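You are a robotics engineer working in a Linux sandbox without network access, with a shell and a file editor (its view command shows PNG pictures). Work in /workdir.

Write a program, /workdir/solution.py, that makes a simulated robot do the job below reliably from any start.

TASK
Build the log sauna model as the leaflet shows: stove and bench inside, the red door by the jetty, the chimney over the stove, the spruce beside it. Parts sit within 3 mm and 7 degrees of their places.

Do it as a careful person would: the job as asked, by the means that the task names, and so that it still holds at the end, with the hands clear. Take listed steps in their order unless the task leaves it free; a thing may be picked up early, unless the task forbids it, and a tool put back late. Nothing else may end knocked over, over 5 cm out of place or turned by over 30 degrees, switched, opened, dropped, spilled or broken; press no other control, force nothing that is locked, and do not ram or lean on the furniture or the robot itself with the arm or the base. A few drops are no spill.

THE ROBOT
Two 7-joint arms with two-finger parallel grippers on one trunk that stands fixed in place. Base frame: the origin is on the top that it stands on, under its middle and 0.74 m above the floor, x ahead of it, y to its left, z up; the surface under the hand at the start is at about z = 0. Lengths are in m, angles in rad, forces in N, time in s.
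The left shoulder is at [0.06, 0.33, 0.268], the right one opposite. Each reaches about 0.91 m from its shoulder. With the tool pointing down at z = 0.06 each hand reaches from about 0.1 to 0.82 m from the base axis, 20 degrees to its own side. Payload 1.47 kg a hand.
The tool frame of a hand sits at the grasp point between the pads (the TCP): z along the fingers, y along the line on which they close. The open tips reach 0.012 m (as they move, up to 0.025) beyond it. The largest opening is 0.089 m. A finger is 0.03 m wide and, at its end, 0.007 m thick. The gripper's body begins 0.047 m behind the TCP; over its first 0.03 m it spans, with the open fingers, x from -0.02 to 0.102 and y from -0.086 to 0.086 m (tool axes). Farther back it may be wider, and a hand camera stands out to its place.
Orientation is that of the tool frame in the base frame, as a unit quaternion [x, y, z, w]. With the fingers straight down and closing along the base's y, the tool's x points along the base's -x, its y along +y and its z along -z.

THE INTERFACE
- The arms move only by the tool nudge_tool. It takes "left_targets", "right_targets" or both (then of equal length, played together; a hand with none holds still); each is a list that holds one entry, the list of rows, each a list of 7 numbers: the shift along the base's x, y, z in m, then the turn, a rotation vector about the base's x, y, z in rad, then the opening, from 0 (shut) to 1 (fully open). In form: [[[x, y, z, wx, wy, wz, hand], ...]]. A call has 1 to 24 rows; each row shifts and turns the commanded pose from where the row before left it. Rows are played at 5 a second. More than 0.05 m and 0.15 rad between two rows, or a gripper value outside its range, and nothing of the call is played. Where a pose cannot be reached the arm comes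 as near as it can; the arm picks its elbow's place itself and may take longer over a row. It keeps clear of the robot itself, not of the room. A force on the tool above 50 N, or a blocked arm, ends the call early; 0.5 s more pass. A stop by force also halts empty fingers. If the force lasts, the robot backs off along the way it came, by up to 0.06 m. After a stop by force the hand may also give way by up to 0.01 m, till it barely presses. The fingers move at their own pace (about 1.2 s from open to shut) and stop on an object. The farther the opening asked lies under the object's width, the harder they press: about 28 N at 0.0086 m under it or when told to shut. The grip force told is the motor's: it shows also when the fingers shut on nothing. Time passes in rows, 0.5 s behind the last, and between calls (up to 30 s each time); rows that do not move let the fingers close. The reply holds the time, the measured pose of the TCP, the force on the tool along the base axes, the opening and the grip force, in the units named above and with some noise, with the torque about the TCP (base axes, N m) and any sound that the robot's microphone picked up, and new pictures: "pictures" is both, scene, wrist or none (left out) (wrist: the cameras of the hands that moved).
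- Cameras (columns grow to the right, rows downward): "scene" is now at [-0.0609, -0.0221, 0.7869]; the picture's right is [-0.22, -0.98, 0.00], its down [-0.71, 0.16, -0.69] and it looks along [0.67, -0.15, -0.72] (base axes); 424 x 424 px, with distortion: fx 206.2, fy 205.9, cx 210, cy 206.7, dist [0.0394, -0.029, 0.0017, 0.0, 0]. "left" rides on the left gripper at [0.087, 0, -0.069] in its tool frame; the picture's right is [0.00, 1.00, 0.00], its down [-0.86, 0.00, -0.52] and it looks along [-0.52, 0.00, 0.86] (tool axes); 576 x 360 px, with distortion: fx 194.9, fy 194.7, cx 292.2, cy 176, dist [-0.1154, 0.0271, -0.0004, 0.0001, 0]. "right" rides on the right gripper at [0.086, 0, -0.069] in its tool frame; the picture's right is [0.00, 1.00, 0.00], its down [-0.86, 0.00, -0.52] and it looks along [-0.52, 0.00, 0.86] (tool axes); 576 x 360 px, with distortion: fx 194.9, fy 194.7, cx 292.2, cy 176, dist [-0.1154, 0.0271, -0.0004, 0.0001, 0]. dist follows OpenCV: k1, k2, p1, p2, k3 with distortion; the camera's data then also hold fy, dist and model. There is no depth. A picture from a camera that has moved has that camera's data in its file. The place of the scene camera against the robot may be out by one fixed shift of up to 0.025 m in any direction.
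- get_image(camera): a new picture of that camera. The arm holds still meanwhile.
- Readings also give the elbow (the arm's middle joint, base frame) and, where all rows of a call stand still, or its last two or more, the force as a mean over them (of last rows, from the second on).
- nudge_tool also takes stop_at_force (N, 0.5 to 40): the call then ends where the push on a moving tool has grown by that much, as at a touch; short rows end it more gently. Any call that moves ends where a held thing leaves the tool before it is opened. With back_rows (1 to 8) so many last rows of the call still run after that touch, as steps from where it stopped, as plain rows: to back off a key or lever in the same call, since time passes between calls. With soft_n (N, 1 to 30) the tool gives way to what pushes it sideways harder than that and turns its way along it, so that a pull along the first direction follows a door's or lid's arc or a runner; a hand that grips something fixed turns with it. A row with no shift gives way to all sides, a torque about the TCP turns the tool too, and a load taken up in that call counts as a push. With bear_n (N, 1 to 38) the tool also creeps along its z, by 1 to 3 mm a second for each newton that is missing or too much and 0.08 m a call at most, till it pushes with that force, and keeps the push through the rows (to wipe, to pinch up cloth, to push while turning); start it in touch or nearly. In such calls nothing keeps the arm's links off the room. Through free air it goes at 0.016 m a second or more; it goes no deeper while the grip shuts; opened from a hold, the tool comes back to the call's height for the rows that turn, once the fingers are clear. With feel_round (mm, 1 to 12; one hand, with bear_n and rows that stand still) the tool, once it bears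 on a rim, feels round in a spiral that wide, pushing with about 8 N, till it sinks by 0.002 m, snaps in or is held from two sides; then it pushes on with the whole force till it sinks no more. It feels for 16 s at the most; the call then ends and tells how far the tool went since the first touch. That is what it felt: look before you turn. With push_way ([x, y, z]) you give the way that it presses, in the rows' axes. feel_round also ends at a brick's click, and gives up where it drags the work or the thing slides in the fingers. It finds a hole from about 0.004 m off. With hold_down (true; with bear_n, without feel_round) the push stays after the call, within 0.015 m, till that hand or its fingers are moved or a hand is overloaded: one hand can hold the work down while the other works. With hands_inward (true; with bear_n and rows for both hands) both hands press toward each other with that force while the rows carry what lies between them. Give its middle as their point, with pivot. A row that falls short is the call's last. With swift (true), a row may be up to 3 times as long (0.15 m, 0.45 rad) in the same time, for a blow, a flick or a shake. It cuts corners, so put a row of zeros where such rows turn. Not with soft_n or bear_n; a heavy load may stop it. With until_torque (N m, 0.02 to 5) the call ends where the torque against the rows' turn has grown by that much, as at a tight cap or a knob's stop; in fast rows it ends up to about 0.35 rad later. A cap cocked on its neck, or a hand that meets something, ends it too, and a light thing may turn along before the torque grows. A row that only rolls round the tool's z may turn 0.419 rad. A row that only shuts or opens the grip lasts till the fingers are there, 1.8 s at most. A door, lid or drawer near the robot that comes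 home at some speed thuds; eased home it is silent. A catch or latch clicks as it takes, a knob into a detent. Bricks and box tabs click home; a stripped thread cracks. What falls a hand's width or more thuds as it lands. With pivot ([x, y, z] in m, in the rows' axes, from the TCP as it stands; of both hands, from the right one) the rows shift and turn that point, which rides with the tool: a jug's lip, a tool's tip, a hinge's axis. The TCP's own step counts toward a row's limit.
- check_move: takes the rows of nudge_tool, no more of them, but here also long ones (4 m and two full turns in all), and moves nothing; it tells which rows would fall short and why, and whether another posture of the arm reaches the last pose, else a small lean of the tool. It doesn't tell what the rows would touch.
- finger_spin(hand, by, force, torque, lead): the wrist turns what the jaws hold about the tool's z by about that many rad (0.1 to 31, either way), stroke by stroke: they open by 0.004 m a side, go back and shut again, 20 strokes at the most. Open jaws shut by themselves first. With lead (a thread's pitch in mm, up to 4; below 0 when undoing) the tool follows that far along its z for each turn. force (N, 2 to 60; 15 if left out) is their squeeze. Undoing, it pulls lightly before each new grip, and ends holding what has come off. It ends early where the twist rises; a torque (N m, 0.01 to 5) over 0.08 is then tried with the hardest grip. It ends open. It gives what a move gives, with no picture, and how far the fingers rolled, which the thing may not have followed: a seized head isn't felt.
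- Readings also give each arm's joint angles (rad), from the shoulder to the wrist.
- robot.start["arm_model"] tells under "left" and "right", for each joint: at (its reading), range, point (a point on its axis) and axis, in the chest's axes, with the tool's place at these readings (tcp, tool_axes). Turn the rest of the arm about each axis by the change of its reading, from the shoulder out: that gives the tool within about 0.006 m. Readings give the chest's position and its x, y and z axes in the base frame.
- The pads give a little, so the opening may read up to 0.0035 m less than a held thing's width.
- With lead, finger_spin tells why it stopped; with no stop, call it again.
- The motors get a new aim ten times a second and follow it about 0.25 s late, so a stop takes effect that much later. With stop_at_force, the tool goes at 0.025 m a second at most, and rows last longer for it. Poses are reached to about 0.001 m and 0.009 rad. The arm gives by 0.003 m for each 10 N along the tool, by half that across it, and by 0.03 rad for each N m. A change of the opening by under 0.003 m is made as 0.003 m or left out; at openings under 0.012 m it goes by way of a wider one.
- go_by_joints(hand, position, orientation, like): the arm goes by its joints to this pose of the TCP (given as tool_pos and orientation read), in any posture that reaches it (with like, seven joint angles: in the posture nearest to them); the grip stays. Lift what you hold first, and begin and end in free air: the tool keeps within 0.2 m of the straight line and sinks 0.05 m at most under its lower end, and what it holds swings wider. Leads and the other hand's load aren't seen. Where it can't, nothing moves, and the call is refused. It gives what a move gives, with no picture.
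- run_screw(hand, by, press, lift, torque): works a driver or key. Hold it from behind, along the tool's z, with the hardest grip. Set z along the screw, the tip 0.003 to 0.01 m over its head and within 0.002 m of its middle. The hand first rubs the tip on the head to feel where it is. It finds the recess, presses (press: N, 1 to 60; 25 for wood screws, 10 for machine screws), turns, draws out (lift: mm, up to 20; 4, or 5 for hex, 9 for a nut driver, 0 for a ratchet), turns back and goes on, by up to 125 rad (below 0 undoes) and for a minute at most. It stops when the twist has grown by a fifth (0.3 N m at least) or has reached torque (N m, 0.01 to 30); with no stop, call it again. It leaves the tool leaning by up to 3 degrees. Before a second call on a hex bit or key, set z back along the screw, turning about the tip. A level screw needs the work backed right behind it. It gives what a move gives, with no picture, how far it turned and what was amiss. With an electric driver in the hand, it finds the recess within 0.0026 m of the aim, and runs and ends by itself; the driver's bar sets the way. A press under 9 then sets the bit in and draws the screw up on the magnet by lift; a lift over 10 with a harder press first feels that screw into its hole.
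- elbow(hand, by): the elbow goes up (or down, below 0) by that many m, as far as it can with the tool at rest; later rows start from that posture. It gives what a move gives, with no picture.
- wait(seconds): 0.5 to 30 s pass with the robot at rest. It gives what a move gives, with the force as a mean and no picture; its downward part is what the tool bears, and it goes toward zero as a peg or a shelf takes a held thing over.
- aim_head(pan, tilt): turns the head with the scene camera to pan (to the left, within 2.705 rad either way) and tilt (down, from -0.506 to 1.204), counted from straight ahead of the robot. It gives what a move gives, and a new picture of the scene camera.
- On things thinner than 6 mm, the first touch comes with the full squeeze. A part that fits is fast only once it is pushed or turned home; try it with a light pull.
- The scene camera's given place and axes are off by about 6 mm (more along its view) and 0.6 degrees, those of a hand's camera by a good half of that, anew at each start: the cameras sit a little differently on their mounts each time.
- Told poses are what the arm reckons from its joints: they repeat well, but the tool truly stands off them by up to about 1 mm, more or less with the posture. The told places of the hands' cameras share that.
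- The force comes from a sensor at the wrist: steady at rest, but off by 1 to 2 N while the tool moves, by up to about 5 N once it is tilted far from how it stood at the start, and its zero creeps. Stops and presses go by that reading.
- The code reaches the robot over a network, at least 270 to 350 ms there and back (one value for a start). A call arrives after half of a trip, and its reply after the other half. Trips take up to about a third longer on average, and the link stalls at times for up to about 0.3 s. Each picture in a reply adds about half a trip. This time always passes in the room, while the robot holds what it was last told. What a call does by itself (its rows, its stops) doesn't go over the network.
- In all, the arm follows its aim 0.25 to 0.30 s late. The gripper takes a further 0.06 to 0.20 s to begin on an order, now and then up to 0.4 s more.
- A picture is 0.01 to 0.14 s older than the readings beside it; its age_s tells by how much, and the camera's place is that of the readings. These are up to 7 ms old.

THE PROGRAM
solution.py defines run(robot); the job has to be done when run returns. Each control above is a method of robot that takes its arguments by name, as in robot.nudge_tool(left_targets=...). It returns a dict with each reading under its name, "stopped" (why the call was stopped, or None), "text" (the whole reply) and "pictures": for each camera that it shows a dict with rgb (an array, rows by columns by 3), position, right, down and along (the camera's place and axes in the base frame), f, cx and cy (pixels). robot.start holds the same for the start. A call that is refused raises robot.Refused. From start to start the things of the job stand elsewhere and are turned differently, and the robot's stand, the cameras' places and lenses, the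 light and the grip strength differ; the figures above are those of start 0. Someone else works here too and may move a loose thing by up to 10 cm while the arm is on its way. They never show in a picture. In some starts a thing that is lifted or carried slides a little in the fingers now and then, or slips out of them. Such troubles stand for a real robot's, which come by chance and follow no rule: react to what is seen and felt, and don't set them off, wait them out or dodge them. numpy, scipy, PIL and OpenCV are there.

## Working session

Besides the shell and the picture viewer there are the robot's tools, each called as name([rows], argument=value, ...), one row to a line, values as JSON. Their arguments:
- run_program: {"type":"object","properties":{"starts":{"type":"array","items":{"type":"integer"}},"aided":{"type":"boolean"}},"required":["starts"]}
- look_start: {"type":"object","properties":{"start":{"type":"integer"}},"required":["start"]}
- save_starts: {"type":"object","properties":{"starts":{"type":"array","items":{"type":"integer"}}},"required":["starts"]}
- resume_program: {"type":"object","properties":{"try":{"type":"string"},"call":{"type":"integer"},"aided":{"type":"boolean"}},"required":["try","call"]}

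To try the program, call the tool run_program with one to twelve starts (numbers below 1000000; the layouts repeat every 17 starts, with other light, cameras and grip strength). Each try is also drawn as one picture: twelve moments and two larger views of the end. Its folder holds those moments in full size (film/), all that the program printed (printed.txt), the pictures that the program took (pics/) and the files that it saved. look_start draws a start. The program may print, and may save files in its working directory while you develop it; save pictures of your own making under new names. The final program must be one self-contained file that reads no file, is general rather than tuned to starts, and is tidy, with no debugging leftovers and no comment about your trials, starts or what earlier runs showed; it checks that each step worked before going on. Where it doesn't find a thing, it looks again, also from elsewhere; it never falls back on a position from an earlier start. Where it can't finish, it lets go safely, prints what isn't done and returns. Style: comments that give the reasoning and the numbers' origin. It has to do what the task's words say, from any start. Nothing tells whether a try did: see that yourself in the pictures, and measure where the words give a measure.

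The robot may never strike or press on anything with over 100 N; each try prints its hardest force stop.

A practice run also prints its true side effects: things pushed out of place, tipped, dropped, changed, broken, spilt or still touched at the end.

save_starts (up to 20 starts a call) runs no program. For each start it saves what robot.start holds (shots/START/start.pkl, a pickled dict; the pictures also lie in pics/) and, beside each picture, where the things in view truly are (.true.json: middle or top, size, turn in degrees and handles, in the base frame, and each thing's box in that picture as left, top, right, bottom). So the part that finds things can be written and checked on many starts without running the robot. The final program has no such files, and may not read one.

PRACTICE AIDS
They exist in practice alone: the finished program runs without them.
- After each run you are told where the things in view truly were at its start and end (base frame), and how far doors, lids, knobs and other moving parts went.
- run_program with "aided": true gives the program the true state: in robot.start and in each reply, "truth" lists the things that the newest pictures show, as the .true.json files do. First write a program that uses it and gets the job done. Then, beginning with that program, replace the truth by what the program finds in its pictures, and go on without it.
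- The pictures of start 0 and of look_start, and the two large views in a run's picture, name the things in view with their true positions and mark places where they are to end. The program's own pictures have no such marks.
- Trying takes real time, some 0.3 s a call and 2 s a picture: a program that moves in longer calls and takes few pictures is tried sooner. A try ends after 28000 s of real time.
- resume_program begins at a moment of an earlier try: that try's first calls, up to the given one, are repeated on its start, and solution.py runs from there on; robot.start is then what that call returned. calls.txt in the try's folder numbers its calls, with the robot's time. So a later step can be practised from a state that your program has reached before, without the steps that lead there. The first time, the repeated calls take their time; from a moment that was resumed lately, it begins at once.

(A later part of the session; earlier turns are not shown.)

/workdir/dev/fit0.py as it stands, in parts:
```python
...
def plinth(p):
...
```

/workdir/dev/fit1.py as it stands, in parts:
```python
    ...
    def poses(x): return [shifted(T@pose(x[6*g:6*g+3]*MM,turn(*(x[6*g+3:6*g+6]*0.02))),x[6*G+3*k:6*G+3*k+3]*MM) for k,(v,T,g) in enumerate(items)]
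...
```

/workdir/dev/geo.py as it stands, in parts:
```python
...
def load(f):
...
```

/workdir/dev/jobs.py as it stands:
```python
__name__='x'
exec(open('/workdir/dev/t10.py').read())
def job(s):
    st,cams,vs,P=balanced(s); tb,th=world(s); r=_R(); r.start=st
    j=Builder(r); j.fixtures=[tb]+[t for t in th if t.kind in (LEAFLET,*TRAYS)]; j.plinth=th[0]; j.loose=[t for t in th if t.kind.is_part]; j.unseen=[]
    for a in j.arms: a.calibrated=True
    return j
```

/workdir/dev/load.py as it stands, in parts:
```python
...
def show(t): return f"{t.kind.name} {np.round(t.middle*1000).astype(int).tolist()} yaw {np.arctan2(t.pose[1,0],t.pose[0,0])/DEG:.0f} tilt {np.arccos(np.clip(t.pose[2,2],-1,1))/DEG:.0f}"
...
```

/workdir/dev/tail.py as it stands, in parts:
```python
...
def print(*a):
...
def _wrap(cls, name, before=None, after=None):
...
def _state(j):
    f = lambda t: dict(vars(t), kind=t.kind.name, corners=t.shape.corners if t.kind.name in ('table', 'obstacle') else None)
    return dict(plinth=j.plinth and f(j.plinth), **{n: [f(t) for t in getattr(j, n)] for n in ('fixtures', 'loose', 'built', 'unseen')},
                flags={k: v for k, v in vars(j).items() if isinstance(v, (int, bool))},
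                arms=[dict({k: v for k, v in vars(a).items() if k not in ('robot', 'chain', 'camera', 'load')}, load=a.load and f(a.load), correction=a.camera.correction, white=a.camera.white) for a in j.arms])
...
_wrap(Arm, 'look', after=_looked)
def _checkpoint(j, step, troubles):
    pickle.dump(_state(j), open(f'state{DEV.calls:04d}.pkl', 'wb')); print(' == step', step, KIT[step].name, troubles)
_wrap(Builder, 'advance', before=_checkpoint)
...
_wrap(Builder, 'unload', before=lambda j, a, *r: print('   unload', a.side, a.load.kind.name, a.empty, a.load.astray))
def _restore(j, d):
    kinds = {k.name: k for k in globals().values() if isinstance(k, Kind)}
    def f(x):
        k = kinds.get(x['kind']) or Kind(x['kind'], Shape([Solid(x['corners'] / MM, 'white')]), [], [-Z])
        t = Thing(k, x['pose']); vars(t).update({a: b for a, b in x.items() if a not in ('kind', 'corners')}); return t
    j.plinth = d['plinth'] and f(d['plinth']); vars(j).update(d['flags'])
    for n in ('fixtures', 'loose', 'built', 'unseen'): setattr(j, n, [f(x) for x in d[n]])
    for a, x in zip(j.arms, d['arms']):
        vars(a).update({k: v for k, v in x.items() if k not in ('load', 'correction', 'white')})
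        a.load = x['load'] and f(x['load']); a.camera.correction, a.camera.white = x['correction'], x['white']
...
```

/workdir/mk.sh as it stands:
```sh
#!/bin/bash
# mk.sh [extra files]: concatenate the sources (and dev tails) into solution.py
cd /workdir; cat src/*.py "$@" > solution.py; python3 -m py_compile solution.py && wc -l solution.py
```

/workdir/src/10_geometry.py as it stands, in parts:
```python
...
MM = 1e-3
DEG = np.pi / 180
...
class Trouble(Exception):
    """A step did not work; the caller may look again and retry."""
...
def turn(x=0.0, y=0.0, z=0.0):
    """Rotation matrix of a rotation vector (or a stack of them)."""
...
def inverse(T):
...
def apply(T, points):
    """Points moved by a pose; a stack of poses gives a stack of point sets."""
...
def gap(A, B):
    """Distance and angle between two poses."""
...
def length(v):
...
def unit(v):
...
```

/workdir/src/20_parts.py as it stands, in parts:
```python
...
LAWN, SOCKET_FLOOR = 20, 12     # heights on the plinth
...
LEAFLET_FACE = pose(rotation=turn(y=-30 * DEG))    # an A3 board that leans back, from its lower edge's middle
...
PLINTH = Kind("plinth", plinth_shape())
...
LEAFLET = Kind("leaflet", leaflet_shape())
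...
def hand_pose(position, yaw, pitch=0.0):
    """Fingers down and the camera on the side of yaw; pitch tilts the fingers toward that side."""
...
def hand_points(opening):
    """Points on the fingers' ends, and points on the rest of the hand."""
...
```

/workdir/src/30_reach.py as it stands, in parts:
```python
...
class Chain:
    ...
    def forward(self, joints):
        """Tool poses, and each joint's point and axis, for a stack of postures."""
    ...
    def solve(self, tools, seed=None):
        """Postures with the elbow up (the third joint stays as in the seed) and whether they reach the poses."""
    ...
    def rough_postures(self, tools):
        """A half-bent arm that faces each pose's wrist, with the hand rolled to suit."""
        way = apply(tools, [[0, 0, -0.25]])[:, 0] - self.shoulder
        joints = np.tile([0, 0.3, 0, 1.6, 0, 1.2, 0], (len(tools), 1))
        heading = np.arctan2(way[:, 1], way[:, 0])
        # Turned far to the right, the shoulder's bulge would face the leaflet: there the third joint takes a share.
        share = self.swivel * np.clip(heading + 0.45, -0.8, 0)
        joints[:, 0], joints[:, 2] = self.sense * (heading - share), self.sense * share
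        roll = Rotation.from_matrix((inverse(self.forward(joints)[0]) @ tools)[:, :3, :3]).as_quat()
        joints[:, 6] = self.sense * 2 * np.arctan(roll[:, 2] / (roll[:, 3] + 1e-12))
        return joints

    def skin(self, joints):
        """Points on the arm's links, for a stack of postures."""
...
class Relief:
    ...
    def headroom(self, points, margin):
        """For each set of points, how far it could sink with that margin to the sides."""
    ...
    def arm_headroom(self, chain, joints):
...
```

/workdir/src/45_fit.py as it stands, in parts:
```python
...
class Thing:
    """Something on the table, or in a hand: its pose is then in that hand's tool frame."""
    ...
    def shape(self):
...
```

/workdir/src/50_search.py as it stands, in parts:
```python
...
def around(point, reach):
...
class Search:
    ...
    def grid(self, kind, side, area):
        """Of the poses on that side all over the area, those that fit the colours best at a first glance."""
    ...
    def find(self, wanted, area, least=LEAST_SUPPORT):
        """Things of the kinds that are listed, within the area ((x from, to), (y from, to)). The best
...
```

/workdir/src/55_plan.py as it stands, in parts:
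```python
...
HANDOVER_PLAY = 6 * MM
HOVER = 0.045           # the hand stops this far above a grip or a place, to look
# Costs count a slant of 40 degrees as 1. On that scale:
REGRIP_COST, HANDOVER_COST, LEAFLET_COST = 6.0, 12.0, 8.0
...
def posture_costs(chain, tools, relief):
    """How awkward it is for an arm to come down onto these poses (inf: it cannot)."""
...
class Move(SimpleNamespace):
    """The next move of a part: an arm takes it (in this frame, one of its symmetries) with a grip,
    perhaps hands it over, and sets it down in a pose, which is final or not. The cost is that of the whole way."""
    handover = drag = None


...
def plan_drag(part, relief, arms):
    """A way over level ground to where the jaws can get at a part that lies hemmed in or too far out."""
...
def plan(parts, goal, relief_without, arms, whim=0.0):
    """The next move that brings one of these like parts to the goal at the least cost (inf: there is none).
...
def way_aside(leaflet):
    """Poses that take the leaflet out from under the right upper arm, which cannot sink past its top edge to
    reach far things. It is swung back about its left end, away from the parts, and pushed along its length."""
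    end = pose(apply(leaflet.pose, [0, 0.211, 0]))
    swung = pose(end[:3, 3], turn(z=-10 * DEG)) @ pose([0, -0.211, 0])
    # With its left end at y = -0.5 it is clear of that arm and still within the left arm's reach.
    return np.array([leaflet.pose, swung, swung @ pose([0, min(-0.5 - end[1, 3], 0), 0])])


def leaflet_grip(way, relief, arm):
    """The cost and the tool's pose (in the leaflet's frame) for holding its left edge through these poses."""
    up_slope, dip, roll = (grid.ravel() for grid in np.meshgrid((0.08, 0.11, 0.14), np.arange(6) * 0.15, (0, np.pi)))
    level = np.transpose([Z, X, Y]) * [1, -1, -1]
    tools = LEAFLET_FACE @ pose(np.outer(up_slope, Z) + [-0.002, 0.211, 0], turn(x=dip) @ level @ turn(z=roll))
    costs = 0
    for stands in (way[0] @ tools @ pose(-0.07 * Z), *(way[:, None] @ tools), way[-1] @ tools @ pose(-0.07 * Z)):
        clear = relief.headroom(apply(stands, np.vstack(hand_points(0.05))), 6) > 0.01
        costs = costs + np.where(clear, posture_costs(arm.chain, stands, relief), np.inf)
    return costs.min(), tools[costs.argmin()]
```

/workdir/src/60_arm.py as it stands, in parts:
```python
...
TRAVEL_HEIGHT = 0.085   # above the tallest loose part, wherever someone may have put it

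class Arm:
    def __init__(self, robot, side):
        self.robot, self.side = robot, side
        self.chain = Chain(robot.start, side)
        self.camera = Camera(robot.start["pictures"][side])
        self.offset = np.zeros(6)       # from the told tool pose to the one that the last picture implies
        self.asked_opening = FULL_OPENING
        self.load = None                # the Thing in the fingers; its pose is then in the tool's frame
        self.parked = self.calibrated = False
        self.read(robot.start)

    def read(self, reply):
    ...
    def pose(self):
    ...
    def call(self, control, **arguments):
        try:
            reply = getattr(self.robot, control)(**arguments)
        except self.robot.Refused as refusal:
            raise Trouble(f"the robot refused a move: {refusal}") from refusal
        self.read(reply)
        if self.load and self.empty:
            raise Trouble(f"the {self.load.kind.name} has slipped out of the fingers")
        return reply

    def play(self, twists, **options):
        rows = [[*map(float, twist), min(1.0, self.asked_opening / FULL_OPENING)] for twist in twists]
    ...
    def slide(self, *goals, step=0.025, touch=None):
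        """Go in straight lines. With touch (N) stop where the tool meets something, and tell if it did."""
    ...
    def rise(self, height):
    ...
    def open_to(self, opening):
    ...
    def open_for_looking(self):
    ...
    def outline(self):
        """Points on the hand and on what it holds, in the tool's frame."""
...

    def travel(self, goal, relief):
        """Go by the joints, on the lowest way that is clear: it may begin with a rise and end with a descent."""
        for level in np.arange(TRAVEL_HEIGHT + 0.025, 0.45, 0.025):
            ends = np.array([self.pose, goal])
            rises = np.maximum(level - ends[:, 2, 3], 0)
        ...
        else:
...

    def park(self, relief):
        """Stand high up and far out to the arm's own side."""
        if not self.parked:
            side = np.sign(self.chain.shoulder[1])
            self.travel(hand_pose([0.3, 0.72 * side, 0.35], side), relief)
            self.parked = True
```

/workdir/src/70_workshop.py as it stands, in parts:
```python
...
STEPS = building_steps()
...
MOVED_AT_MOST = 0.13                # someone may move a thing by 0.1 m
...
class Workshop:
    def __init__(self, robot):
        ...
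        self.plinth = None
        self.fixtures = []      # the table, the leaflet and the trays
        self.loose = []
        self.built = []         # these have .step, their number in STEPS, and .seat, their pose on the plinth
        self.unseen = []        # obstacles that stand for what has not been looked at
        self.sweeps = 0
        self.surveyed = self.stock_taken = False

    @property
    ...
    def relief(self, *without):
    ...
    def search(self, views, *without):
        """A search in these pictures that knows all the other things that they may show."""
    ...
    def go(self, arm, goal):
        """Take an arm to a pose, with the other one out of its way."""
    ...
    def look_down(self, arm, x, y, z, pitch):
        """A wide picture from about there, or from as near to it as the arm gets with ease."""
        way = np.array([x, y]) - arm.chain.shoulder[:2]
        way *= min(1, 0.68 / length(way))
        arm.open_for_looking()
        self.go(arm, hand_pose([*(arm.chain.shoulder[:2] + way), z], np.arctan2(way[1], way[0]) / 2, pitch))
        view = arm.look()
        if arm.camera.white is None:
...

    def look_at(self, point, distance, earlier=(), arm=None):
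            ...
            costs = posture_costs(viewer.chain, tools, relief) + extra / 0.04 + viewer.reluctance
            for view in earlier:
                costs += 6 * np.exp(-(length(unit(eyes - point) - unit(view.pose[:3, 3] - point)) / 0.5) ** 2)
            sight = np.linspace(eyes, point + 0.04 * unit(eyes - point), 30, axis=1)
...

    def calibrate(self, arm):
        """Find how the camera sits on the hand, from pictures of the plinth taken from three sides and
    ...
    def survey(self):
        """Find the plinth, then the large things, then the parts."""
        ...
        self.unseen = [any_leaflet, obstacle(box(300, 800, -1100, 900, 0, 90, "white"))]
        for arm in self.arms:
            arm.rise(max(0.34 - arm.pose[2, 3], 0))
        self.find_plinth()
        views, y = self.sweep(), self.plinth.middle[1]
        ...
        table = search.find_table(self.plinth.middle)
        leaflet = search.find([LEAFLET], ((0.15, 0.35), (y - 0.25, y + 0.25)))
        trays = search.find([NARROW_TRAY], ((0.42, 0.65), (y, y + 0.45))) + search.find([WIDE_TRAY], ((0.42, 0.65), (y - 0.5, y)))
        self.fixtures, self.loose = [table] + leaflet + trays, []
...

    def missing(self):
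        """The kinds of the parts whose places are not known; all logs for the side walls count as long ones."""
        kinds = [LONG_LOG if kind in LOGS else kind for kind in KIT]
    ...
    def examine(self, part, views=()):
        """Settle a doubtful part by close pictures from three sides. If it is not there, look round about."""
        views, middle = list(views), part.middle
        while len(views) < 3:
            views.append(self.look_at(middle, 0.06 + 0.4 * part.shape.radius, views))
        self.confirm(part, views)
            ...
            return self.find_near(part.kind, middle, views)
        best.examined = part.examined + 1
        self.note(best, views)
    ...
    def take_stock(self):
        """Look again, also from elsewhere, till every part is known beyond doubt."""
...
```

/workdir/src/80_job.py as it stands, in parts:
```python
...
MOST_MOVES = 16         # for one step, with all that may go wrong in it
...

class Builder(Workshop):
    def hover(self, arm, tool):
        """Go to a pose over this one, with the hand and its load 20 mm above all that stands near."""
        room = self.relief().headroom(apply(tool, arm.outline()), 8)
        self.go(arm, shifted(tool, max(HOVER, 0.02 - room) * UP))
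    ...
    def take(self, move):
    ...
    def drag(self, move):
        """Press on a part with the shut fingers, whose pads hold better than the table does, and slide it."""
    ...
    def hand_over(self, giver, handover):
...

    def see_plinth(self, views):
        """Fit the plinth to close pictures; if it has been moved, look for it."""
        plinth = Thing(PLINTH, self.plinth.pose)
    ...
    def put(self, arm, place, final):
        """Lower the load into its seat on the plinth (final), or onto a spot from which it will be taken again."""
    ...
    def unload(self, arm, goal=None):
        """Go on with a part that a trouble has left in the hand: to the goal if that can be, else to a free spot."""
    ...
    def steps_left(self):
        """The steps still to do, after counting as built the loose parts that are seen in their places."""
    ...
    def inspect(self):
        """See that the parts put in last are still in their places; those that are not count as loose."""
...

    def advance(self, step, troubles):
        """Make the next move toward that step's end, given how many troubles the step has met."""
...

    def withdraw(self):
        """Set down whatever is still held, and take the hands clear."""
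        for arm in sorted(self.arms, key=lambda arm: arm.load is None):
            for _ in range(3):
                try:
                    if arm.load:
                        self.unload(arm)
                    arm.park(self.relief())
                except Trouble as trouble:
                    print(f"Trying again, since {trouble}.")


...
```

```bash
cd /workdir && sed -i 's/share = self.swivel \* /share = 0.8 * /; /self.swivel = 0.8/d' src/30_reach.py && sed -i 's/y = -0.5 it is clear/y = -0.525 it is clear/; s/min(-0.5 - end\[1, 3\], 0)/min(-0.525 - end[1, 3], 0)/' src/55_plan.py && ./mk.sh && cat > dev/t9.py <<'EOF'
exec(open('/workdir/dev/jobs.py').read())
for s in map(int,sys.argv[1:]):
  j=job(s); L=[t for t in j.fixtures if t.kind is LEAFLET][0]; way=way_aside(L); T=j.fixtures[0]
  c=apply(T.pose,T.shape.corners); print(s%17,(c[c[:,2]>-.001][:,:2]*1000).round().tolist(), show(L))
  c=apply(way[-1],L.shape.corners); print('   aside',(c[c[:,2]<.003][:,:2]*1000).round().tolist()[:8])
  cost,tool=leaflet_grip(way,j.relief(L),j.left); q,ok=j.left.chain.solve(np.array([way[0]@tool@pose(-.07*Z),*(way@tool),way[-1]@tool@pose(-.07*Z)])); print(q.round(2),(way[0]@tool)[:3].round(2).tolist())
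EOF
python dev/t9.py 18 23 33; grep -n "LEAFLET" src/20_parts.py; sed -n '/^LEAFLET_FACE/,/^[A-Z_]* = Kind("tray/p' src/20_parts.py | head -20
```

```text
2141 solution.py
1 [[236.0, -1220.0], [436.0, -1188.0], [1064.0, -852.0], [1064.0, -724.0], [740.0, 364.0], [724.0, 400.0], [428.0, 440.0], [340.0, 440.0], [216.0, 240.0], [216.0, -1032.0]] leaflet [243, -531, 130] yaw 2 tilt 0
   aside [[207.0, -937.0], [280.0, -521.0], [210.0, -937.0], [284.0, -522.0], [49.0, -909.0], [123.0, -493.0], [210.0, -937.0], [283.0, -522.0]]
[[ 0.67  0.39  0.64  2.05 -2.18  0.33  1.45]
 [ 0.7   0.65  0.64  1.84 -2.22  0.4   1.35]
 [ 0.81  0.68  0.64  2.09  0.47 -0.56 -1.38]
 [ 1.05  1.26  0.64  0.92 -1.5   0.32  0.3 ]
 [ 0.92  0.96  0.64  1.32 -1.68  0.3   0.6 ]] [[-0.35, -0.87, 0.36, 0.25], [-0.69, -0.02, -0.72, -0.32], [0.63, -0.5, -0.59, 0.12]]
6 [[392.0, 531.0], [380.0, 531.0], [108.0, 423.0], [108.0, -933.0], [236.0, -1125.0], [436.0, -1117.0], [740.0, -929.0], [736.0, 307.0], [640.0, 415.0]] leaflet [243, -403, 130] yaw 1 tilt 0
   aside [[187.0, -935.0], [261.0, -519.0], [191.0, -935.0], [264.0, -520.0], [30.0, -907.0], [103.0, -491.0], [190.0, -935.0], [264.0, -520.0]]
[[ 0.71  0.29  0.64  2.69  0.39 -0.79 -0.97]
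 [ 0.72  0.59  0.63  2.45  0.42 -0.84 -1.15]
 [ 0.62  0.53  0.53  2.52 -0.03 -0.76 -0.99]
 [ 1.06  1.31  0.64  0.88 -1.56  0.31  0.35]
 [ 0.93  1.01  0.64  1.3  -1.79  0.31  0.69]] [[-0.36, -0.87, 0.35, 0.27], [-0.69, -0.01, -0.73, -0.19], [0.63, -0.5, -0.59, 0.09]]
16 [[741.0, -1029.0], [1037.0, -841.0], [1037.0, -713.0], [741.0, 375.0], [729.0, 399.0], [429.0, 443.0], [337.0, 443.0], [189.0, 315.0], [189.0, -1033.0]] leaflet [258, -492, 130] yaw -1 tilt 0
   aside [[225.0, -936.0], [298.0, -520.0], [228.0, -937.0], [301.0, -521.0], [67.0, -908.0], [140.0, -493.0], [228.0, -937.0], [301.0, -521.0]]
[[ 0.81  0.4   0.64  2.36  0.62 -0.61 -1.24]
 [ 0.6   0.58  0.64  1.92 -2.42  0.3   1.5 ]
 [ 0.72  0.61  0.59  2.22  0.24 -0.56 -1.18]
 [ 1.03  1.27  0.64  0.89 -1.45  0.3   0.23]
 [ 0.89  0.97  0.64  1.3  -1.66  0.28  0.55]] [[-0.38, -0.87, 0.33, 0.27], [-0.67, 0.02, -0.74, -0.28], [0.63, -0.5, -0.59, 0.12]]
105:LEAFLET_FACE = pose(rotation=turn(y=-30 * DEG))    # an A3 board that leans back, from its lower edge's middle
110:        return Solid(apply(LEAFLET_FACE, box(back, front, left, right, low, high, colour).corners) / MM, colour)
120:        return apply(LEAFLET_FACE, MM * np.array([(0, a + i, b + j) for a in across for b in up
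157:LEAFLET = Kind("leaflet", leaflet_shape())
LEAFLET_FACE = pose(rotation=turn(y=-30 * DEG))    # an A3 board that leans back, from its lower edge's middle


def leaflet_shape():
    def sheet(back, front, left, right, low, high, colour):
        return Solid(apply(LEAFLET_FACE, box(back, front, left, right, low, high, colour).corners) / MM, colour)

    gussets = [prism([(-5, 0), (-160, 0), (-120, 200)], y - 3, y + 3, "white", axis=1) for y in (-140, 140)]
    return Shape([sheet(-4, 0, -211, 211, 3, 300, "white"), sheet(0, 0.2, 112, 175, 28, 83, "iron"),
                  box(-165, -2, -211, 211, 0, 3, "white")] + gussets, 4 * MM)


def leaflet_marks():
    """Points on the leaflet's twelve pictures, on the paper between them and on its dark plan view."""
    def spots(across, up, reach):
        return apply(LEAFLET_FACE, MM * np.array([(0, a + i, b + j) for a in across for b in up
                                                  for i, j in circle(reach, 3)]))

    rows = (50, 125, 215)
    return {"white": spots((-203, -102, 0, 102, 203), rows, 3), "print": spots((-152, -51, 51, 152), rows, 10),
```

```bash
cd /workdir && sed -n '/^class Search/,$p' src/50_search.py
```

```text
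class Search:
    """Looks for things in some pictures. Pixels that known things account for are left out."""

    def __init__(self, views, known=()):
        self.views, self.known, self.relief = views, [], Relief([])
        self.free = {view: view.open_pixels.copy() for view in views}
        for thing in known:
            self.add(thing)

    def add(self, thing):
        self.known.append(thing)
        self.relief.add(thing)
        for view in self.views if thing.kind not in TRAYS else ():
            if thing.kind.name == "table":
                outline = painted(view, thing) < 0
            else:
                outline, likeness = coloured(view, thing)
                self.free[view] &= ~grown(likeness > 0.2, 1) | (thing.kind is LEAFLET)
            # Shadows, the floor beyond the table and some of the leaflet's print are as dark as the stove.
            self.free[view] &= ~(grown(outline, 5) & (view.likeness("slate") + view.likeness("iron") > 0.2))

    def share(self, points, colour):
        """How like the colour each set of points looks. Near pictures count most, and
        what no picture shows counts as a third."""
        points = points.astype(np.float32)
        some = points[:, ::max(1, points.shape[1] // 2)]
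        nearness = np.array([view.read(view.open_pixels, view.project(some)).any(1)
                             / length(some[:, 0] - view.pose[:3, 3]) ** 3 for view in self.views])
        nearness /= nearness.max(0) + 1e-9
        total, weight = np.full(len(points), 0.03), np.full(len(points), 0.1)
        for view, near in zip(self.views, nearness):
            chosen = np.flatnonzero(near > 0.25)
            pixels = view.project(points[chosen])
            free = view.read(self.free[view], pixels)
            total[chosen] += near[chosen] * np.where(free, view.read(view.likeness(colour), pixels), 0.1).mean(1)
            weight[chosen] += near[chosen] * np.where(free, 1, 0.3).mean(1)
        return total / weight

    def colour_match(self, kind, side, places, thinned=1):
        own, main, around = probes(kind, side)
        match = sum(len(points) * self.share(apply(places, points[::thinned]), colour)
                    for colour, points in own.items()) / sum(map(len, own.values()))
        return match - 0.7 * self.share(apply(places, around[::thinned]), main)

    def grid(self, kind, side, area):
        """Of the poses on that side all over the area, those that fit the colours best at a first glance."""
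        shape, down, pitch = kind.shape, kind.downs[side], grid_pitch(kind)
        x, y = (grid.ravel() for grid in np.meshgrid(*(np.arange(low, high, pitch) for low, high in area)))
        ground = self.relief.under(np.c_[x, y]) * kind.is_part
        if kind.is_part:
            own, main, _ = probes(kind, side)
            # The stove's middle is hidden by its stones, so a compact part is tried at a few points.
            points = own[main][:6] if shape.radius < 0.025 else shape.middle[None]
            shares = self.share(apply(kind.resting(down, x, y, 0, ground), points), main)
            likely = np.argsort(-shares)[:np.clip((shares > 0.6 * shares.max()).sum(), 100, 2000)]
            x, y, ground = x[likely], y[likely], ground[likely]
        alike = np.isclose(kind.symmetries[:, :3, :3] @ down @ down, 1).sum()
        yaws = np.arange(0, 2 * np.pi / alike, 1.5 * pitch / shape.radius)
        places = kind.resting(down, x[:, None], y[:, None], yaws, ground[:, None]).reshape(-1, 4, 4)
        matches = [self.colour_match(kind, side, some, 4) for some in np.array_split(places, len(places) // 20000 + 1)]
        return places[np.argsort(-np.concatenate(matches))[:3000]]

    def guesses(self, kind, side, area, count):
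        """So many different poses on that side that fit the pictures well, each bettered by random steps."""
        def match(places):
            # In a small area there is time to weigh the edges as well.
            colours = self.colour_match(kind, side, places)
            return colours if np.ptp(area[0]) > 0.06 else colours / 2 + edge_match(
                Thing(kind, places[0]), places, self.nearest_views(Thing(kind, places[0]), 4))

        places = self.grid(kind, side, area)
        middle, random = pose(kind.shape.middle), np.random.default_rng(0)
        places = places[np.argsort(-match(places))] @ middle
        spread = grid_pitch(kind) * np.array([0.5, 0.5, 0, 0, 0, 1 / kind.shape.radius])
        for _ in range(count):
            best = places[0]
            for scale in (2.5, 1.5, 0.8, 0.4):
                tries = twisted(best, np.r_[[np.zeros(6)], random.normal(size=(100, 6)) * spread * scale])
                matches = match(tries @ inverse(middle))
                best = tries[matches.argmax()]
            yield matches.max(), best @ inverse(middle)
            others = inverse(places[0]) @ places
            aside = length(others[:, :3, 3] / np.minimum(kind.shape.high - kind.shape.low, 0.1)) > 0.7
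            turned = np.abs(np.diagonal(others, axis1=1, axis2=2)).min(1) < np.cos(20 * DEG)
            places = places[aside | turned]
            if not len(places):
                break

    def variants(self, kind, place):
        """Poses that colours hardly tell from this one: end for end, and leaning on what lies under it."""
        places, middle = [place], pose(kind.shape.middle)
        if kind.is_part and len(kind.symmetries) != 4:
            places.append(twisted(place @ middle, [0, 0, 0, 0, 0, np.pi]) @ inverse(middle))
        if kind.is_part and np.ptp(self.relief.under(apply(place, kind.shape.corners))) > 3 * MM:
            for flat, pivot in itertools.product(list(places), (X, -X, Y, -Y)):
                leaning = self.relief.let_down(kind.shape, flat, 0.1 * kind.shape.radius * pivot)
                if min(gap(leaning, other)[1] for other in places) > 2 * DEG:
                    places.append(leaning)
        return places

    def nearest_views(self, thing, count=5):
        points = apply(thing.pose, thing.shape.edges.point[::20])
        worth = np.array([(view.read(view.open_pixels, view.project(points)) / length(points - view.pose[:3, 3]) ** 2).sum()
                          for view in self.views])
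        return [self.views[k] for k in np.argsort(-worth)[:count] if worth[k] > 0.15 * worth.max()]

    def colour_support(self, thing):
        """How well its colours fill the thing's outline, less a part of how much they spill over it."""
        sums = np.zeros((2, 2))
        for view in self.nearest_views(thing):
            (outline, likeness), free = coloured(view, thing), self.free[view]
            zones = ((outline & view.open_pixels, np.where(free, likeness, 0.3)),
                     (free & grown(outline, 3) & ~grown(outline, 1), view.likeness(probes(thing.kind, 0)[1])))
            for k, (zone, values) in enumerate(zones):
                weights = ends_first(length(np.argwhere(zone)[:, ::-1] - view.project(thing.middle)))
                sums[k] += weights @ values[zone], weights.sum()
        inside, outside = sums[:, 0] / (sums[:, 1] + 1e-9)
        return inside - 0.6 * outside

    def afloat(self, part):
        """How far a part is above what it should rest on (below 0: sunk into it), with 1.5 mm of doubt sideways."""
        points = apply(part.pose, part.shape.skin(4 * MM))
        grounds = np.array([self.relief.under(points + (*aside, 0)) for aside in circle(1.5 * MM * np.sqrt(2), 4)])
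        least, most = (np.percentile(points[:, 2] - ground, 1) for ground in (grounds.max(0), grounds.min(0)))
        return np.clip(0, least, most)

    def support(self, thing):
        """Fit the thing to the edges, and tell how well edges and colours then speak for it (up to 1)."""
        doubts = {thing: doubt(5, 1, 0.3, 5) if thing.kind.is_part else doubt(8, 0.001, 0.001, 3)}
        reaches = (9, 7, 5, 4, 3, 2, 1.5, 1.5)[0 if thing.shape.radius > 0.1 else 2:]
        edges = refine(doubts, self.nearest_views(thing), self.known, reaches=reaches)[thing]
        if thing.kind.is_part:
            edges /= 1 + (self.afloat(thing) / (4 * MM)) ** 4
        return edges * self.colour_support(thing) if edges > 0.15 else 0.0

    def candidates(self, kind, area, tries):
        """Things fitted to the edges from the best guesses on each side, with their support."""
        guesses = [guess for side in range(len(kind.downs)) for guess in self.guesses(kind, side, area, tries)]
        least = max(match for match, _ in guesses) - 0.35
        things = [Thing(kind, variant) for match, place in guesses if match >= least
                  for variant in self.variants(kind, place)]
        return {thing: self.support(thing) for thing in things}

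    def bettered(self, thing, support):
        """The best of a doubtful fit and of fits begun near it, on all sides, with its support."""
        supports, random = {thing: support}, np.random.default_rng(0)
        if support < GOOD_SUPPORT and thing.shape.radius < 0.1:
            supports |= self.candidates(thing.kind, around(thing.middle, 10 * MM), 3 if len(thing.kind.downs) < 4 else 1)
        middle, size = pose(thing.shape.middle), thing.shape.high - thing.shape.low
        for _ in range(int(support < GOOD_SUPPORT) + int(support < 0.7)):
            best = max(supports, key=supports.get)
            shifts = random.normal(size=(4, 3)) * (MM + np.minimum(size / 15, 8 * MM)) @ best.pose[:3, :3].T * [1, 1, 0]
            turns = np.outer(random.normal(size=4), UP) * 6 * MM / thing.shape.radius
            places = twisted(best.pose @ middle, np.c_[shifts, turns]) @ inverse(middle)
            if thing.kind.is_part:
                places[::2] = [self.relief.let_down(thing.shape, place, 0) for place in places[::2]]
            supports |= {other: self.support(other) for other in (Thing(thing.kind, place) for place in places)}
        return max(supports.items(), key=lambda item: item[1])

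    def find(self, wanted, area, least=LEAST_SUPPORT):
        """Things of the kinds that are listed, within the area ((x from, to), (y from, to)). The best
        supported one is taken first, since a part of a log or a gable looks much like another part."""
        found, wanted = [], list(wanted)
        for _ in range(len(wanted)):
            # Each round sees more clearly, with more of the pictures accounted for.
            supports = {}
            for kind in dict.fromkeys(wanted):
                supports |= self.candidates(kind, area, wanted.count(kind) + 3)
            ranked = sorted(supports.items(), key=lambda item: -item[1])
            good = [item for item in ranked if item[1] > GOOD_SUPPORT]
            if not good:
                good = [max((self.bettered(*item) for item in ranked[:2]), key=lambda item: item[1])]
            if good[0][1] < least:
                break
            for thing, support in good:
                if thing.kind in wanted and all(other.shape.depths(apply(inverse(other.pose), thing.middle)).min() > 5 * MM
                                                for other in found):
                    thing, thing.support = self.bettered(thing, support) if support > GOOD_SUPPORT else (thing, support)
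                    found.append(thing)
                    wanted.remove(thing.kind)
                    self.add(thing)
            if not wanted:
                break
        return found

    def find_table(self, middle):
        """The table's top: the hull of the large white patches at its level."""
        x, y = np.meshgrid(np.arange(-0.35, 0.5, 0.004) + middle[0], np.arange(-0.9, 0.9, 0.004) + middle[1])
        points = np.dstack([x, y, 0 * x]).reshape(-1, 3)
        white = (self.share(points[:, None], "white") > 0.5).reshape(x.shape).astype(np.uint8)
        _, patches, stats, _ = cv2.connectedComponentsWithStats(cv2.morphologyEx(white, cv2.MORPH_OPEN, np.ones((4, 4))))
        top = points[((patches > 0) & (stats[patches, cv2.CC_STAT_AREA] > 400)).ravel(), :2] / MM
        outline = cv2.approxPolyDP(cv2.convexHull(top.astype(np.float32)), 4, True)[:, 0]
        table = Thing(Kind("table", Shape([prism(outline, -1, 0, "white", axis=2)])), np.eye(4))
        self.add(table)
        return table
```

```bash
cd /workdir && python - <<'EOF'
import re
def sub(path, old, new):
    s=open(path).read(); assert s.count(old)==1, (path, old, s.count(old)); open(path,'w').write(s.replace(old,new))
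# --- arm
sub('src/60_arm.py', '''        self.read(reply)
        if self.load and self.empty:
''', '''        self.read(reply)
        if "blocked" in (reply["stopped"] or ""):
            self.chain.margin += 5 * MM
            raise Trouble(reply["stopped"])
        if self.load and self.empty:
''')
s=open('src/60_arm.py').read()
a=s.index('    def travel('); b=s.index('    def park(')
s=s[:a]+'''    def way_to(self, goal, relief):
        """The lowest clear way by the joints, as its two ends and its postures. The ends may lie above
        the tool and the goal. All round 20 mm are kept, since the robot's own path differs a little."""
        planned, reaches = self.chain.solve(np.array([self.pose, goal]))
        start_room, goal_room = relief.arm_headroom(self.chain, np.array([self.joints, planned[1]]))
        for level in np.arange(TRAVEL_HEIGHT + 0.025, 0.45, 0.025) if reaches[1] and goal_room > -5 * MM else ():
            ends = np.array([self.pose, goal])
            ends[:, 2, 3] = np.maximum(ends[:, 2, 3], level)
            joints, reaches = self.chain.solve(ends, [self.joints, planned[1]])
            way = np.linspace(*joints, 40)
            hand = apply(self.chain.forward(way)[0], self.outline())
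            if (reaches[1] and relief.arm_headroom(self.chain, way).min() > min(start_room, 0) - 5 * MM
                    and relief.headroom(hand, 20).min() > 20 * MM and hand[..., 2].min() > TRAVEL_HEIGHT):
                return ends, way
        raise Trouble("there is no clear way for the arm")

    def travel(self, goal, relief):
        """Rise, go by the joints and come down."""
        (above_start, above_goal), way = self.way_to(goal, relief)
        self.parked = False
        if above_start[2, 3] > self.pose[2, 3]:
            self.rise(above_start[2, 3] - self.pose[2, 3])
        tools = self.chain.forward(way)[0]
        bulge = length(tools[:, :3, 3] - np.linspace(*tools[[0, -1], :3, 3], len(tools))).max()
        # With a load, or where the direct way swings wide, go_by_joints would pick a way of its own: rows do not.
        by_rows = self.load or bulge > 0.13
        if by_rows:
            distances, angles = gap(tools[:-1], tools[1:])
            count = min(int(np.maximum(distances / 0.035, angles / 0.09).sum()) + 1, len(tools) - 1)
            self.slide(*tools[np.linspace(0, len(tools) - 1, count + 1).astype(int)[1:-1]], above_goal, step=0.045)
        # Rows leave the elbow wherever it has drifted.
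        if not by_rows or np.abs(self.joints - way[-1]).max() > 0.1:
            stopped = self.call("go_by_joints", hand=self.side, position=above_goal[:3, 3].tolist(), like=way[-1].tolist(),
                                orientation=Rotation.from_matrix(above_goal[:3, :3]).as_quat().tolist())["stopped"]
            if stopped:
                raise Trouble(stopped)
        if above_goal[2, 3] > goal[2, 3] and self.slide(goal, step=0.01, touch=8):
            raise Trouble("the hand met something on its way down")

'''+s[b:]
open('src/60_arm.py','w').write(s)
# --- workshop
sub('src/70_workshop.py', '''        self.fixtures = []      # the table, the leaflet and the trays
''', '''        self.leaflet = None
        self.fixtures = []      # the table, the leaflet and the trays
''')
sub('src/70_workshop.py', '''        self.sweeps = 0
''', '''        self.sweeps = 0
        self.troubles = 0       # met in the present step; the more, the more choices are left to chance
''')
sub('src/70_workshop.py', '''        way *= min(1, 0.68 / length(way))
        arm.open_for_looking()
        self.go(arm, hand_pose([*(arm.chain.shoulder[:2] + way), z], np.arctan2(way[1], way[0]) / 2, pitch))
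''', '''        nearer, higher = (grid.ravel() for grid in np.meshgrid((0, 0.05, 0.1), (0, 0.04, 0.08)))
        spots = arm.chain.shoulder[:2] + np.outer(min(length(way), 0.68) - nearer, unit(way))
        tools = hand_pose(np.c_[spots, z + higher], np.arctan2(way[1], way[0]) / 2, pitch)
        arm.open_for_looking()
        self.go(arm, tools[np.argmin(posture_costs(arm.chain, tools, self.relief()) + (nearer + higher) / 0.015)])
''')
sub('src/70_workshop.py', '''            for view in earlier:
''', '''            costs += np.random.default_rng(self.troubles).uniform(0, self.troubles, len(costs))
            for view in earlier:
''')
sub('src/70_workshop.py', '''        for arm in self.arms:
            arm.rise(max(0.34 - arm.pose[2, 3], 0))
''', '')
sub('src/70_workshop.py', '''        leaflet = search.find([LEAFLET], ((0.15, 0.35), (y - 0.25, y + 0.25)))
''', '''        leaflet = search.find([LEAFLET], ((0.15, 0.35), (y - 0.35, y + 0.25)))
        self.leaflet = leaflet[0] if leaflet else None
''')
sub('src/70_workshop.py', '''    def missing(self):
''', '''    def find_leaflet(self):
        middle = self.leaflet.middle
        views = [self.look_down(self.right, 0.56, middle[1] + aside, 0.23, 0.4) for aside in (0.1, -0.1)]
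        found = self.search(views, self.leaflet).find([LEAFLET], around(middle, MOVED_AT_MOST))
        if not found:
            self.surveyed = False
            raise Trouble("the leaflet is not where it should be")
        self.leaflet.pose = found[0].pose

    def missing(self):
''')
sub('src/70_workshop.py', '''        views, middle = list(views), part.middle
''', '''        views, middle = list(views), part.middle
        part.examined += 1
''')
sub('src/70_workshop.py', '''best.examined = part.examined + 1''', '''best.examined = part.examined''')
# --- plan
s=open('src/55_plan.py').read()
a=s.index('def leaflet_grip(')
s=s[:a]+'''def leaflet_grip(way, relief, arm):
    """The cost and the tool's pose (in the leaflet's frame) for holding its left edge through these poses.
    A steeper hand than these would bring the wrist too near the right shoulder."""
    up_slope, dip, roll = (grid.ravel() for grid in np.meshgrid((0.08, 0.11, 0.14), (0.15, 0.3, 0.45), (0, np.pi)))
    level = np.transpose([Z, X, Y]) * [1, -1, -1]
    tools = LEAFLET_FACE @ pose(np.outer(up_slope, Z) + [-0.002, 0.211, 0], turn(x=dip) @ level @ turn(z=roll))
    costs, joints = 0, None
    for stands in (way[0] @ tools @ LEAFLET_OFF, *(way[:, None] @ tools), way[-1] @ tools @ LEAFLET_OFF):
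        joints, reaches = arm.chain.solve(stands, joints)
        clear = relief.headroom(apply(stands, np.vstack(hand_points(0.05))), 6) > 0.01
        # A wrist that stands straight cannot follow rows in all directions.
        costs = costs + np.where(reaches & clear & (relief.arm_headroom(arm.chain, joints) > 0.01),
                                 0.3 / np.abs(joints[:, 5]) - dip, np.inf)
    return costs.min(), tools[costs.argmin()]
'''
s=s.replace('''HOVER = 0.045 ''','''LEAFLET_OFF = pose(-0.07 * Z)       # from the grip on the leaflet to where the hand is clear of it
HOVER = 0.045 ''').replace("    handover = drag = None\n","    handover = drag = leaflet_way = None\n")
open('src/55_plan.py','w').write(s)
# --- job
sub('src/80_job.py', '''class Builder(Workshop):
''', '''class Builder(Workshop):
    way_back = None         # while the leaflet stands aside: the poses that lead back to its place

''')
sub('src/80_job.py', '''    def see_plinth(self, views):
''', '''    def slide_leaflet(self, way):
        """Take the leaflet by its left edge and slide it over the table through these poses."""
        arm, way = self.left, np.array([self.leaflet.pose, *way])
        cost, tool = leaflet_grip(way, self.relief(self.leaflet), arm)
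        if np.isinf(cost):
            raise Trouble("the leaflet cannot be got hold of")
        arm.open_to(0.05)
        self.go(arm, way[0] @ tool @ LEAFLET_OFF)
        try:
            if not arm.slide(way[0] @ tool, step=0.01, touch=4):
                arm.open_to(0)
                arm.slide(*way[1:] @ tool, step=0.01, touch=15)
                x, y, _ = (arm.pose @ inverse(tool))[:3, 3]
                self.leaflet.pose = pose([x, y, 0], way[-1, :3, :3])
        finally:
            arm.open_to(0.05)
            arm.slide(arm.pose @ LEAFLET_OFF, step=0.01)
        self.find_leaflet()

    def set_leaflet_aside(self):
        self.find_leaflet()
        way = way_aside(self.leaflet)
        self.way_back = way[-2::-1]
        self.slide_leaflet(way[1:])

    def put_leaflet_back(self):
        self.find_leaflet()
        self.slide_leaflet(self.way_back)
        distance, angle = gap(self.leaflet.pose, self.way_back[-1])
        print("   leaflet back", round(distance * 1000), round(angle / DEG, 1))  # DEBUG
        if distance < 0.02 and angle < 5 * DEG:
            self.way_back = None

    def see_plinth(self, views):
''')
s=open('src/80_job.py').read()
a=s.index('    def advance('); b=s.index('    def withdraw(')
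s=s[:a]+'''    def helped_by_leaflet(self, planner, cost):
        """Whether the planner does much better than this cost with the leaflet set aside."""
        if cost < LEAFLET_COST + 4 or not self.leaflet or self.way_back is not None:
            return False
        way = way_aside(self.leaflet)
        if np.isinf(leaflet_grip(way, self.relief(self.leaflet), self.left)[0]):
            return False
        self.leaflet.pose = way[-1]
        cost_aside = planner().cost
        self.leaflet.pose = way[0]
        return cost_aside + LEAFLET_COST < cost

    def advance(self, step):
        """Make the next move toward that step's end."""
        kind, seat = STEPS[step]
        for arm in self.arms:
            if arm.load:
                return self.unload(arm, self.plinth.pose @ seat if self.troubles % 2 and arm.load.kind is kind else None)
        if not self.surveyed:
            self.survey()
        if not self.stock_taken:
            self.take_stock()
        parts = [part for part in self.loose if part.kind is kind]
        if not parts:
            self.stock_taken = False
            raise Trouble(f"no {kind.name} is to be seen")
        # One that has come to lie on the plinth is in the way, and goes first.
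        parts = [part for part in parts if part.middle[2] > LAWN * MM and (
            np.abs(apply(inverse(self.plinth.pose), part.middle)) < PLINTH.shape.high)[:2].all()] or parts
        whim = 0.5 * max(self.troubles - 1, 0)
        for planner in (lambda: plan(parts, self.plinth.pose @ seat, self.relief, self.arms, whim),
                        lambda: plan_drag(parts[0], self.relief(parts[0]), self.arms)):
            move = planner()
            if self.helped_by_leaflet(planner, move.cost):
                return self.set_leaflet_aside()
            if np.isfinite(move.cost):
                return self.carry_out(move)
        self.examine(parts[0])
        raise Trouble(f"the hands cannot get at the {kind.name}")

    def carry_out(self, move):
        arms = [move.arm] + ([move.handover.arm] if move.handover else [])
        if not all(arm.calibrated for arm in arms):
            return self.calibrate(min(arms, key=lambda arm: arm.calibrated))
        if move.drag:
            return self.drag(move)
        self.take(move)
        if move.handover:
            self.hand_over(move.arm, move.handover)
        self.put(arms[-1], move.place, move.final)

    def build(self):
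        """Take the steps in their order, and tell which are left undone."""
        moves, troubles, inspected = [0] * (len(STEPS) + 1), [0] * (len(STEPS) + 1), False
        while self.steps_left() or not inspected:
            step = min(self.steps_left(), default=len(STEPS))
            if moves[step] == MOST_MOVES:
                break
            moves[step] += 1
            self.troubles, inspected = troubles[step], False
            try:
                if step < len(STEPS):
                    self.advance(step)
                elif self.way_back is not None:
                    self.put_leaflet_back()
                else:
                    self.inspect()
                    inspected = True
            except Trouble as trouble:
                print(f"Trying again, since {trouble}.")
                troubles[step] += 1
                # So much trouble means that things are not where they are thought to be.
                self.surveyed &= troubles[step] % 5 > 0
        return self.steps_left()

'''+s[b:]
s=s.replace('''        """Set down whatever is still held, and take the hands clear."""
        for arm in sorted(self.arms, key=lambda arm: arm.load is None):
            for _ in range(3):
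                try:
                    if arm.load:
                        self.unload(arm)
                    arm.park(self.relief())
                except Trouble as trouble:
                    print(f"Trying again, since {trouble}.")
''','''        """Set down whatever is still held, put the leaflet back and take the hands clear."""
        for self.troubles in range(5):
            try:
                for arm in self.arms:
                    if arm.load:
                        self.unload(arm)
                if self.way_back is not None and self.troubles < 2:
                    self.put_leaflet_back()
                for arm in self.arms:
                    arm.park(self.relief())
                return
            except Trouble as trouble:
                print(f"Trying again, since {trouble}.")
''')
open('src/80_job.py','w').write(s)
s=open('src/55_plan.py').read().replace("    handover = drag = leaflet_way = None\n","    handover = drag = None\n"); open('src/55_plan.py','w').write(s)
# --- dev tail
sub('dev/tail.py','''def _checkpoint(j, step, troubles):''','''def _checkpoint(j, step):''')
sub('dev/tail.py','''KIT[step].name, troubles)''','''KIT[step].name, j.troubles)''')
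sub('dev/tail.py','''flags={k: v for k, v in vars(j).items() if isinstance(v, (int, bool))},''','''flags={k: v for k, v in vars(j).items() if isinstance(v, (int, bool, np.ndarray))},''')
sub('dev/tail.py','''    for a, x in zip(j.arms, d['arms']):
''','''    j.leaflet = next((t for t in j.fixtures if t.kind is LEAFLET), None)
    for a, x in zip(j.arms, d['arms']):
''')
sub('dev/tail.py','''def _restore(j, d):''','''_wrap(Builder, 'find_leaflet', after=lambda j, r: print('   leaflet', show(j.leaflet)))
_wrap(Builder, 'slide_leaflet', before=lambda j, w: print('   slide_leaflet to', show(Thing(LEAFLET, w[-1]))))
_wrap(Arm, 'way_to', after=lambda a, r, g, rel: print('      way', a.side[0], a.joints.round(2), r[1][-1].round(2)))
def _restore(j, d):''')
sub('dev/jobs.py','''j.unseen=[]''','''j.unseen=[]; j.leaflet=[t for t in j.fixtures if t.kind is LEAFLET][0]''')
EOF
./mk.sh && grep -n -A8 "^def hand_pose" src/*.py && cat > dev/t9.py <<'EOF'
exec(open('/workdir/dev/jobs.py').read())
import pickle,glob
for s in map(int,sys.argv[1:]):
  j=job(s); L=j.leaflet; way=way_aside(L); ch=j.right.chain
  cost,tool=leaflet_grip(way,j.relief(L),j.left); q=None; print(s%17,round(cost,1),(way[0]@tool)[:3,2].round(2),(tool[:3,3]*1000).round())
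  for T in [way[0]@tool@LEAFLET_OFF,*(way@tool),way[-1]@tool@LEAFLET_OFF]:
    q,ok=j.left.chain.solve(T[None],q); qr,_=ch.solve(hand_pose([0.3,-0.72,0.35],-1)[None])
    from scipy.spatial.distance import cdist
    print('   ',q[0].round(2),round(cdist(np.vstack([j.left.chain.skin(q)[0],apply(T,np.vstack(hand_points(.05)))]),ch.skin(qr)[0]).min(),3))
  out=[]
  for P in way:
    L.pose=P; out.append(j.relief().arm_headroom(ch,qr)[0].round(3))
  print('  parked right headroom',out,qr.round(2))
EOF
python dev/t9.py 18 23 33
```

```text
2237 solution.py
src/20_parts.py:201:def hand_pose(position, yaw, pitch=0.0):
src/20_parts.py-202-    """Fingers down and the camera on the side of yaw; pitch tilts the fingers toward that side."""
src/20_parts.py-203-    return pose(position, turn(z=yaw) @ turn(y=-np.asarray(pitch)) @ np.diag([1.0, -1, -1]))
src/20_parts.py-204-
src/20_parts.py-205-
src/20_parts.py-206-@functools.cache
src/20_parts.py-207-def _hand_shape(opening_mm):
src/20_parts.py-208-    def link(a, b, radius, half_width):
src/20_parts.py-209-        return prism(circle(radius, 8, *a) + circle(radius, 8, *b), -half_width, half_width, "finger")
1 0.3 [ 0.24 -0.89 -0.38] [-72. 211. 120.]
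    [ 0.73  0.68  0.64  2.34  0.12 -0.97  2.13] 0.064
    [ 0.79  0.88  0.64  2.06  0.14 -0.89  2.01] 0.059
    [ 0.61  0.87  0.64  2.12 -0.27 -0.77  2.15] 0.08
    [ 1.11  1.29  0.64  1.1   0.22 -0.33  1.73] 0.005
    [ 0.94  1.04  0.64  1.58  0.07 -0.51  1.94] 0.005
  parked right headroom [np.float32(0.231), np.float32(0.231), np.float32(0.231)] [[-0.54 -0.08 -0.46  1.77 -0.03  1.44  0.01]]
6 1.2 [ 0.09 -0.99 -0.13] [-72. 211. 120.]
    [ 0.58  0.2   0.36  2.69  2.57  1.18 -0.44] 0.167
    [ 0.69  0.37  0.36  2.46  2.65  1.09 -0.49] 0.145
    [ 0.58  0.39  0.36  2.44  2.31  1.11 -0.37] 0.15
    [ 1.17  1.16  0.36  1.02  2.42  0.44 -0.24] 0.003
    [ 1.04  0.89  0.36  1.49  2.54  0.62 -0.36] 0.019
  parked right headroom [np.float32(0.211), np.float32(-0.015), np.float32(0.211)] [[-0.54 -0.08 -0.46  1.77 -0.03  1.44  0.01]]
16 0.4 [ 0.2  -0.9  -0.38] [-72. 211. 120.]
    [ 0.63  0.61  0.55  2.45 -0.14 -0.97  2.27] 0.113
    [ 0.7   0.8   0.55  2.19 -0.09 -0.89  2.18] 0.095
    [ 0.57  0.81  0.55  2.19 -0.43 -0.81  2.29] 0.109
    [ 1.09  1.28  0.55  1.09 -0.01 -0.3   2.01] 0.001
    [ 0.95  1.02  0.55  1.56 -0.07 -0.49  2.12] 0.01
  parked right headroom [np.float32(0.231), np.float32(0.231), np.float32(0.231)] [[-0.54 -0.08 -0.46  1.77 -0.03  1.44  0.01]]
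```

```bash
cd /workdir && python - <<'EOF'
def sub(path, old, new):
    s=open(path).read(); assert s.count(old)==1, (path, old, s.count(old)); open(path,'w').write(s.replace(old,new))
sub('src/60_arm.py','def way_to(self, goal, relief):','def way_to(self, goal, relief, like=None):')
sub('src/60_arm.py','''        planned, reaches = self.chain.solve(np.array([self.pose, goal]))
        start_room, goal_room = relief.arm_headroom(self.chain, np.array([self.joints, planned[1]]))
        for level in np.arange(TRAVEL_HEIGHT + 0.025, 0.45, 0.025) if reaches[1] and goal_room > -5 * MM else ():
''','''        (planned,), (reached,) = self.chain.solve(goal[None], like)
        start_room, goal_room = relief.arm_headroom(self.chain, np.array([self.joints, planned]))
        for level in np.arange(TRAVEL_HEIGHT + 0.025, 0.45, 0.025) if reached and goal_room > -5 * MM else ():
''')
sub('src/60_arm.py','[self.joints, planned[1]])','[self.joints, planned])')
sub('src/60_arm.py','def travel(self, goal, relief):','def travel(self, goal, relief, like=None):')
sub('src/60_arm.py','self.way_to(goal, relief)','self.way_to(goal, relief, like)')
s=open('src/60_arm.py').read(); a=s.index('    def park(')
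s=s[:a]+'''    def park(self, relief):
        if not self.parked:
            self.travel(self.chain.forward(PARKED)[0][0], relief, PARKED)
            self.parked = True


'''
s=s.replace('''

class Arm:''','''
# For either arm: the hand high up and far out to its own side, and the shoulder's bulge away from the leaflet.
PARKED = np.array([[0.0, -0.05, -1.0, 1.77, 0.0, 1.44, 0.0]])


class Arm:''',1)
open('src/60_arm.py','w').write(s)
sub('dev/tail.py','lambda a, r, g, rel: print','lambda a, r, *x: print')
EOF
./mk.sh && sed -i 's/qr,_=ch.solve(hand_pose(\[0.3,-0.72,0.35\],-1)\[None\])/qr=PARKED/' dev/t9.py && cat >> dev/t9.py <<'EOF'
print(j.left.chain.forward(PARKED)[0].round(2), j.right.chain.forward(PARKED)[0].round(2))
EOF
python dev/t9.py 18 23 33
```

```text
2238 solution.py
1 0.3 [ 0.24 -0.89 -0.38] [-72. 211. 120.]
    [ 0.73  0.68  0.64  2.34  0.12 -0.97  2.13] 0.083
    [ 0.79  0.88  0.64  2.06  0.14 -0.89  2.01] 0.074
    [ 0.61  0.87  0.64  2.12 -0.27 -0.77  2.15] 0.11
    [ 1.11  1.29  0.64  1.1   0.22 -0.33  1.73] 0.002
    [ 0.94  1.04  0.64  1.58  0.07 -0.51  1.94] 0.004
  parked right headroom [np.float32(0.232), np.float32(0.232), np.float32(0.232)] [[ 0.   -0.05 -1.    1.77  0.    1.44  0.  ]]
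6 1.2 [ 0.09 -0.99 -0.13] [-72. 211. 120.]
    [ 0.58  0.2   0.36  2.69  2.57  1.18 -0.44] 0.179
    [ 0.69  0.37  0.36  2.46  2.65  1.09 -0.49] 0.164
    [ 0.58  0.39  0.36  2.44  2.31  1.11 -0.37] 0.171
    [ 1.17  1.16  0.36  1.02  2.42  0.44 -0.24] 0.013
    [ 1.04  0.89  0.36  1.49  2.54  0.62 -0.36] 0.027
  parked right headroom [np.float32(0.231), np.float32(0.231), np.float32(0.231)] [[ 0.   -0.05 -1.    1.77  0.    1.44  0.  ]]
16 0.4 [ 0.2  -0.9  -0.38] [-72. 211. 120.]
    [ 0.63  0.61  0.55  2.45 -0.14 -0.97  2.27] 0.122
    [ 0.7   0.8   0.55  2.19 -0.09 -0.89  2.18] 0.121
    [ 0.57  0.81  0.55  2.19 -0.43 -0.81  2.29] 0.14
    [ 1.09  1.28  0.55  1.09 -0.01 -0.3   2.01] 0.017
    [ 0.95  1.02  0.55  1.56 -0.07 -0.49  2.12] 0.015
  parked right headroom [np.float32(0.232), np.float32(0.232), np.float32(0.232)] [[ 0.   -0.05 -1.    1.77  0.    1.44  0.  ]]
[[[ 0.54  0.84  0.01  0.31]
  [ 0.84 -0.54 -0.06  0.72]
  [-0.04  0.04 -1.    0.33]
  [ 0.    0.    0.    1.  ]]] [[[ 0.54 -0.84  0.01  0.31]
  [-0.84 -0.54  0.06 -0.72]
  [-0.04 -0.04 -1.    0.33]
  [ 0.    0.    0.    1.  ]]]
```

```bash
cd /workdir && sed -i 's/^LIMIT, _run, _Builder = [0-9]*/LIMIT, _run, _Builder = 800/' dev/tail.py && ./mk.sh dev/tail.py && cat dev/lg.sh
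```

```text
2324 solution.py
#!/bin/sh
# lg.sh RUN FROM TO [all]: log lines between call numbers
awk -v a=$2 -v b=$3 -v all=$4 '{n=substr($1,2)+0; if(n>=a && n<=b && (all!="" || $3!=".")) print}' /workdir/runs/$1/log.txt | sed 's/\] */] /; s/  */ /g; s/ [0-9]*s\]/]/' | cut -c1-${W:-150}
```

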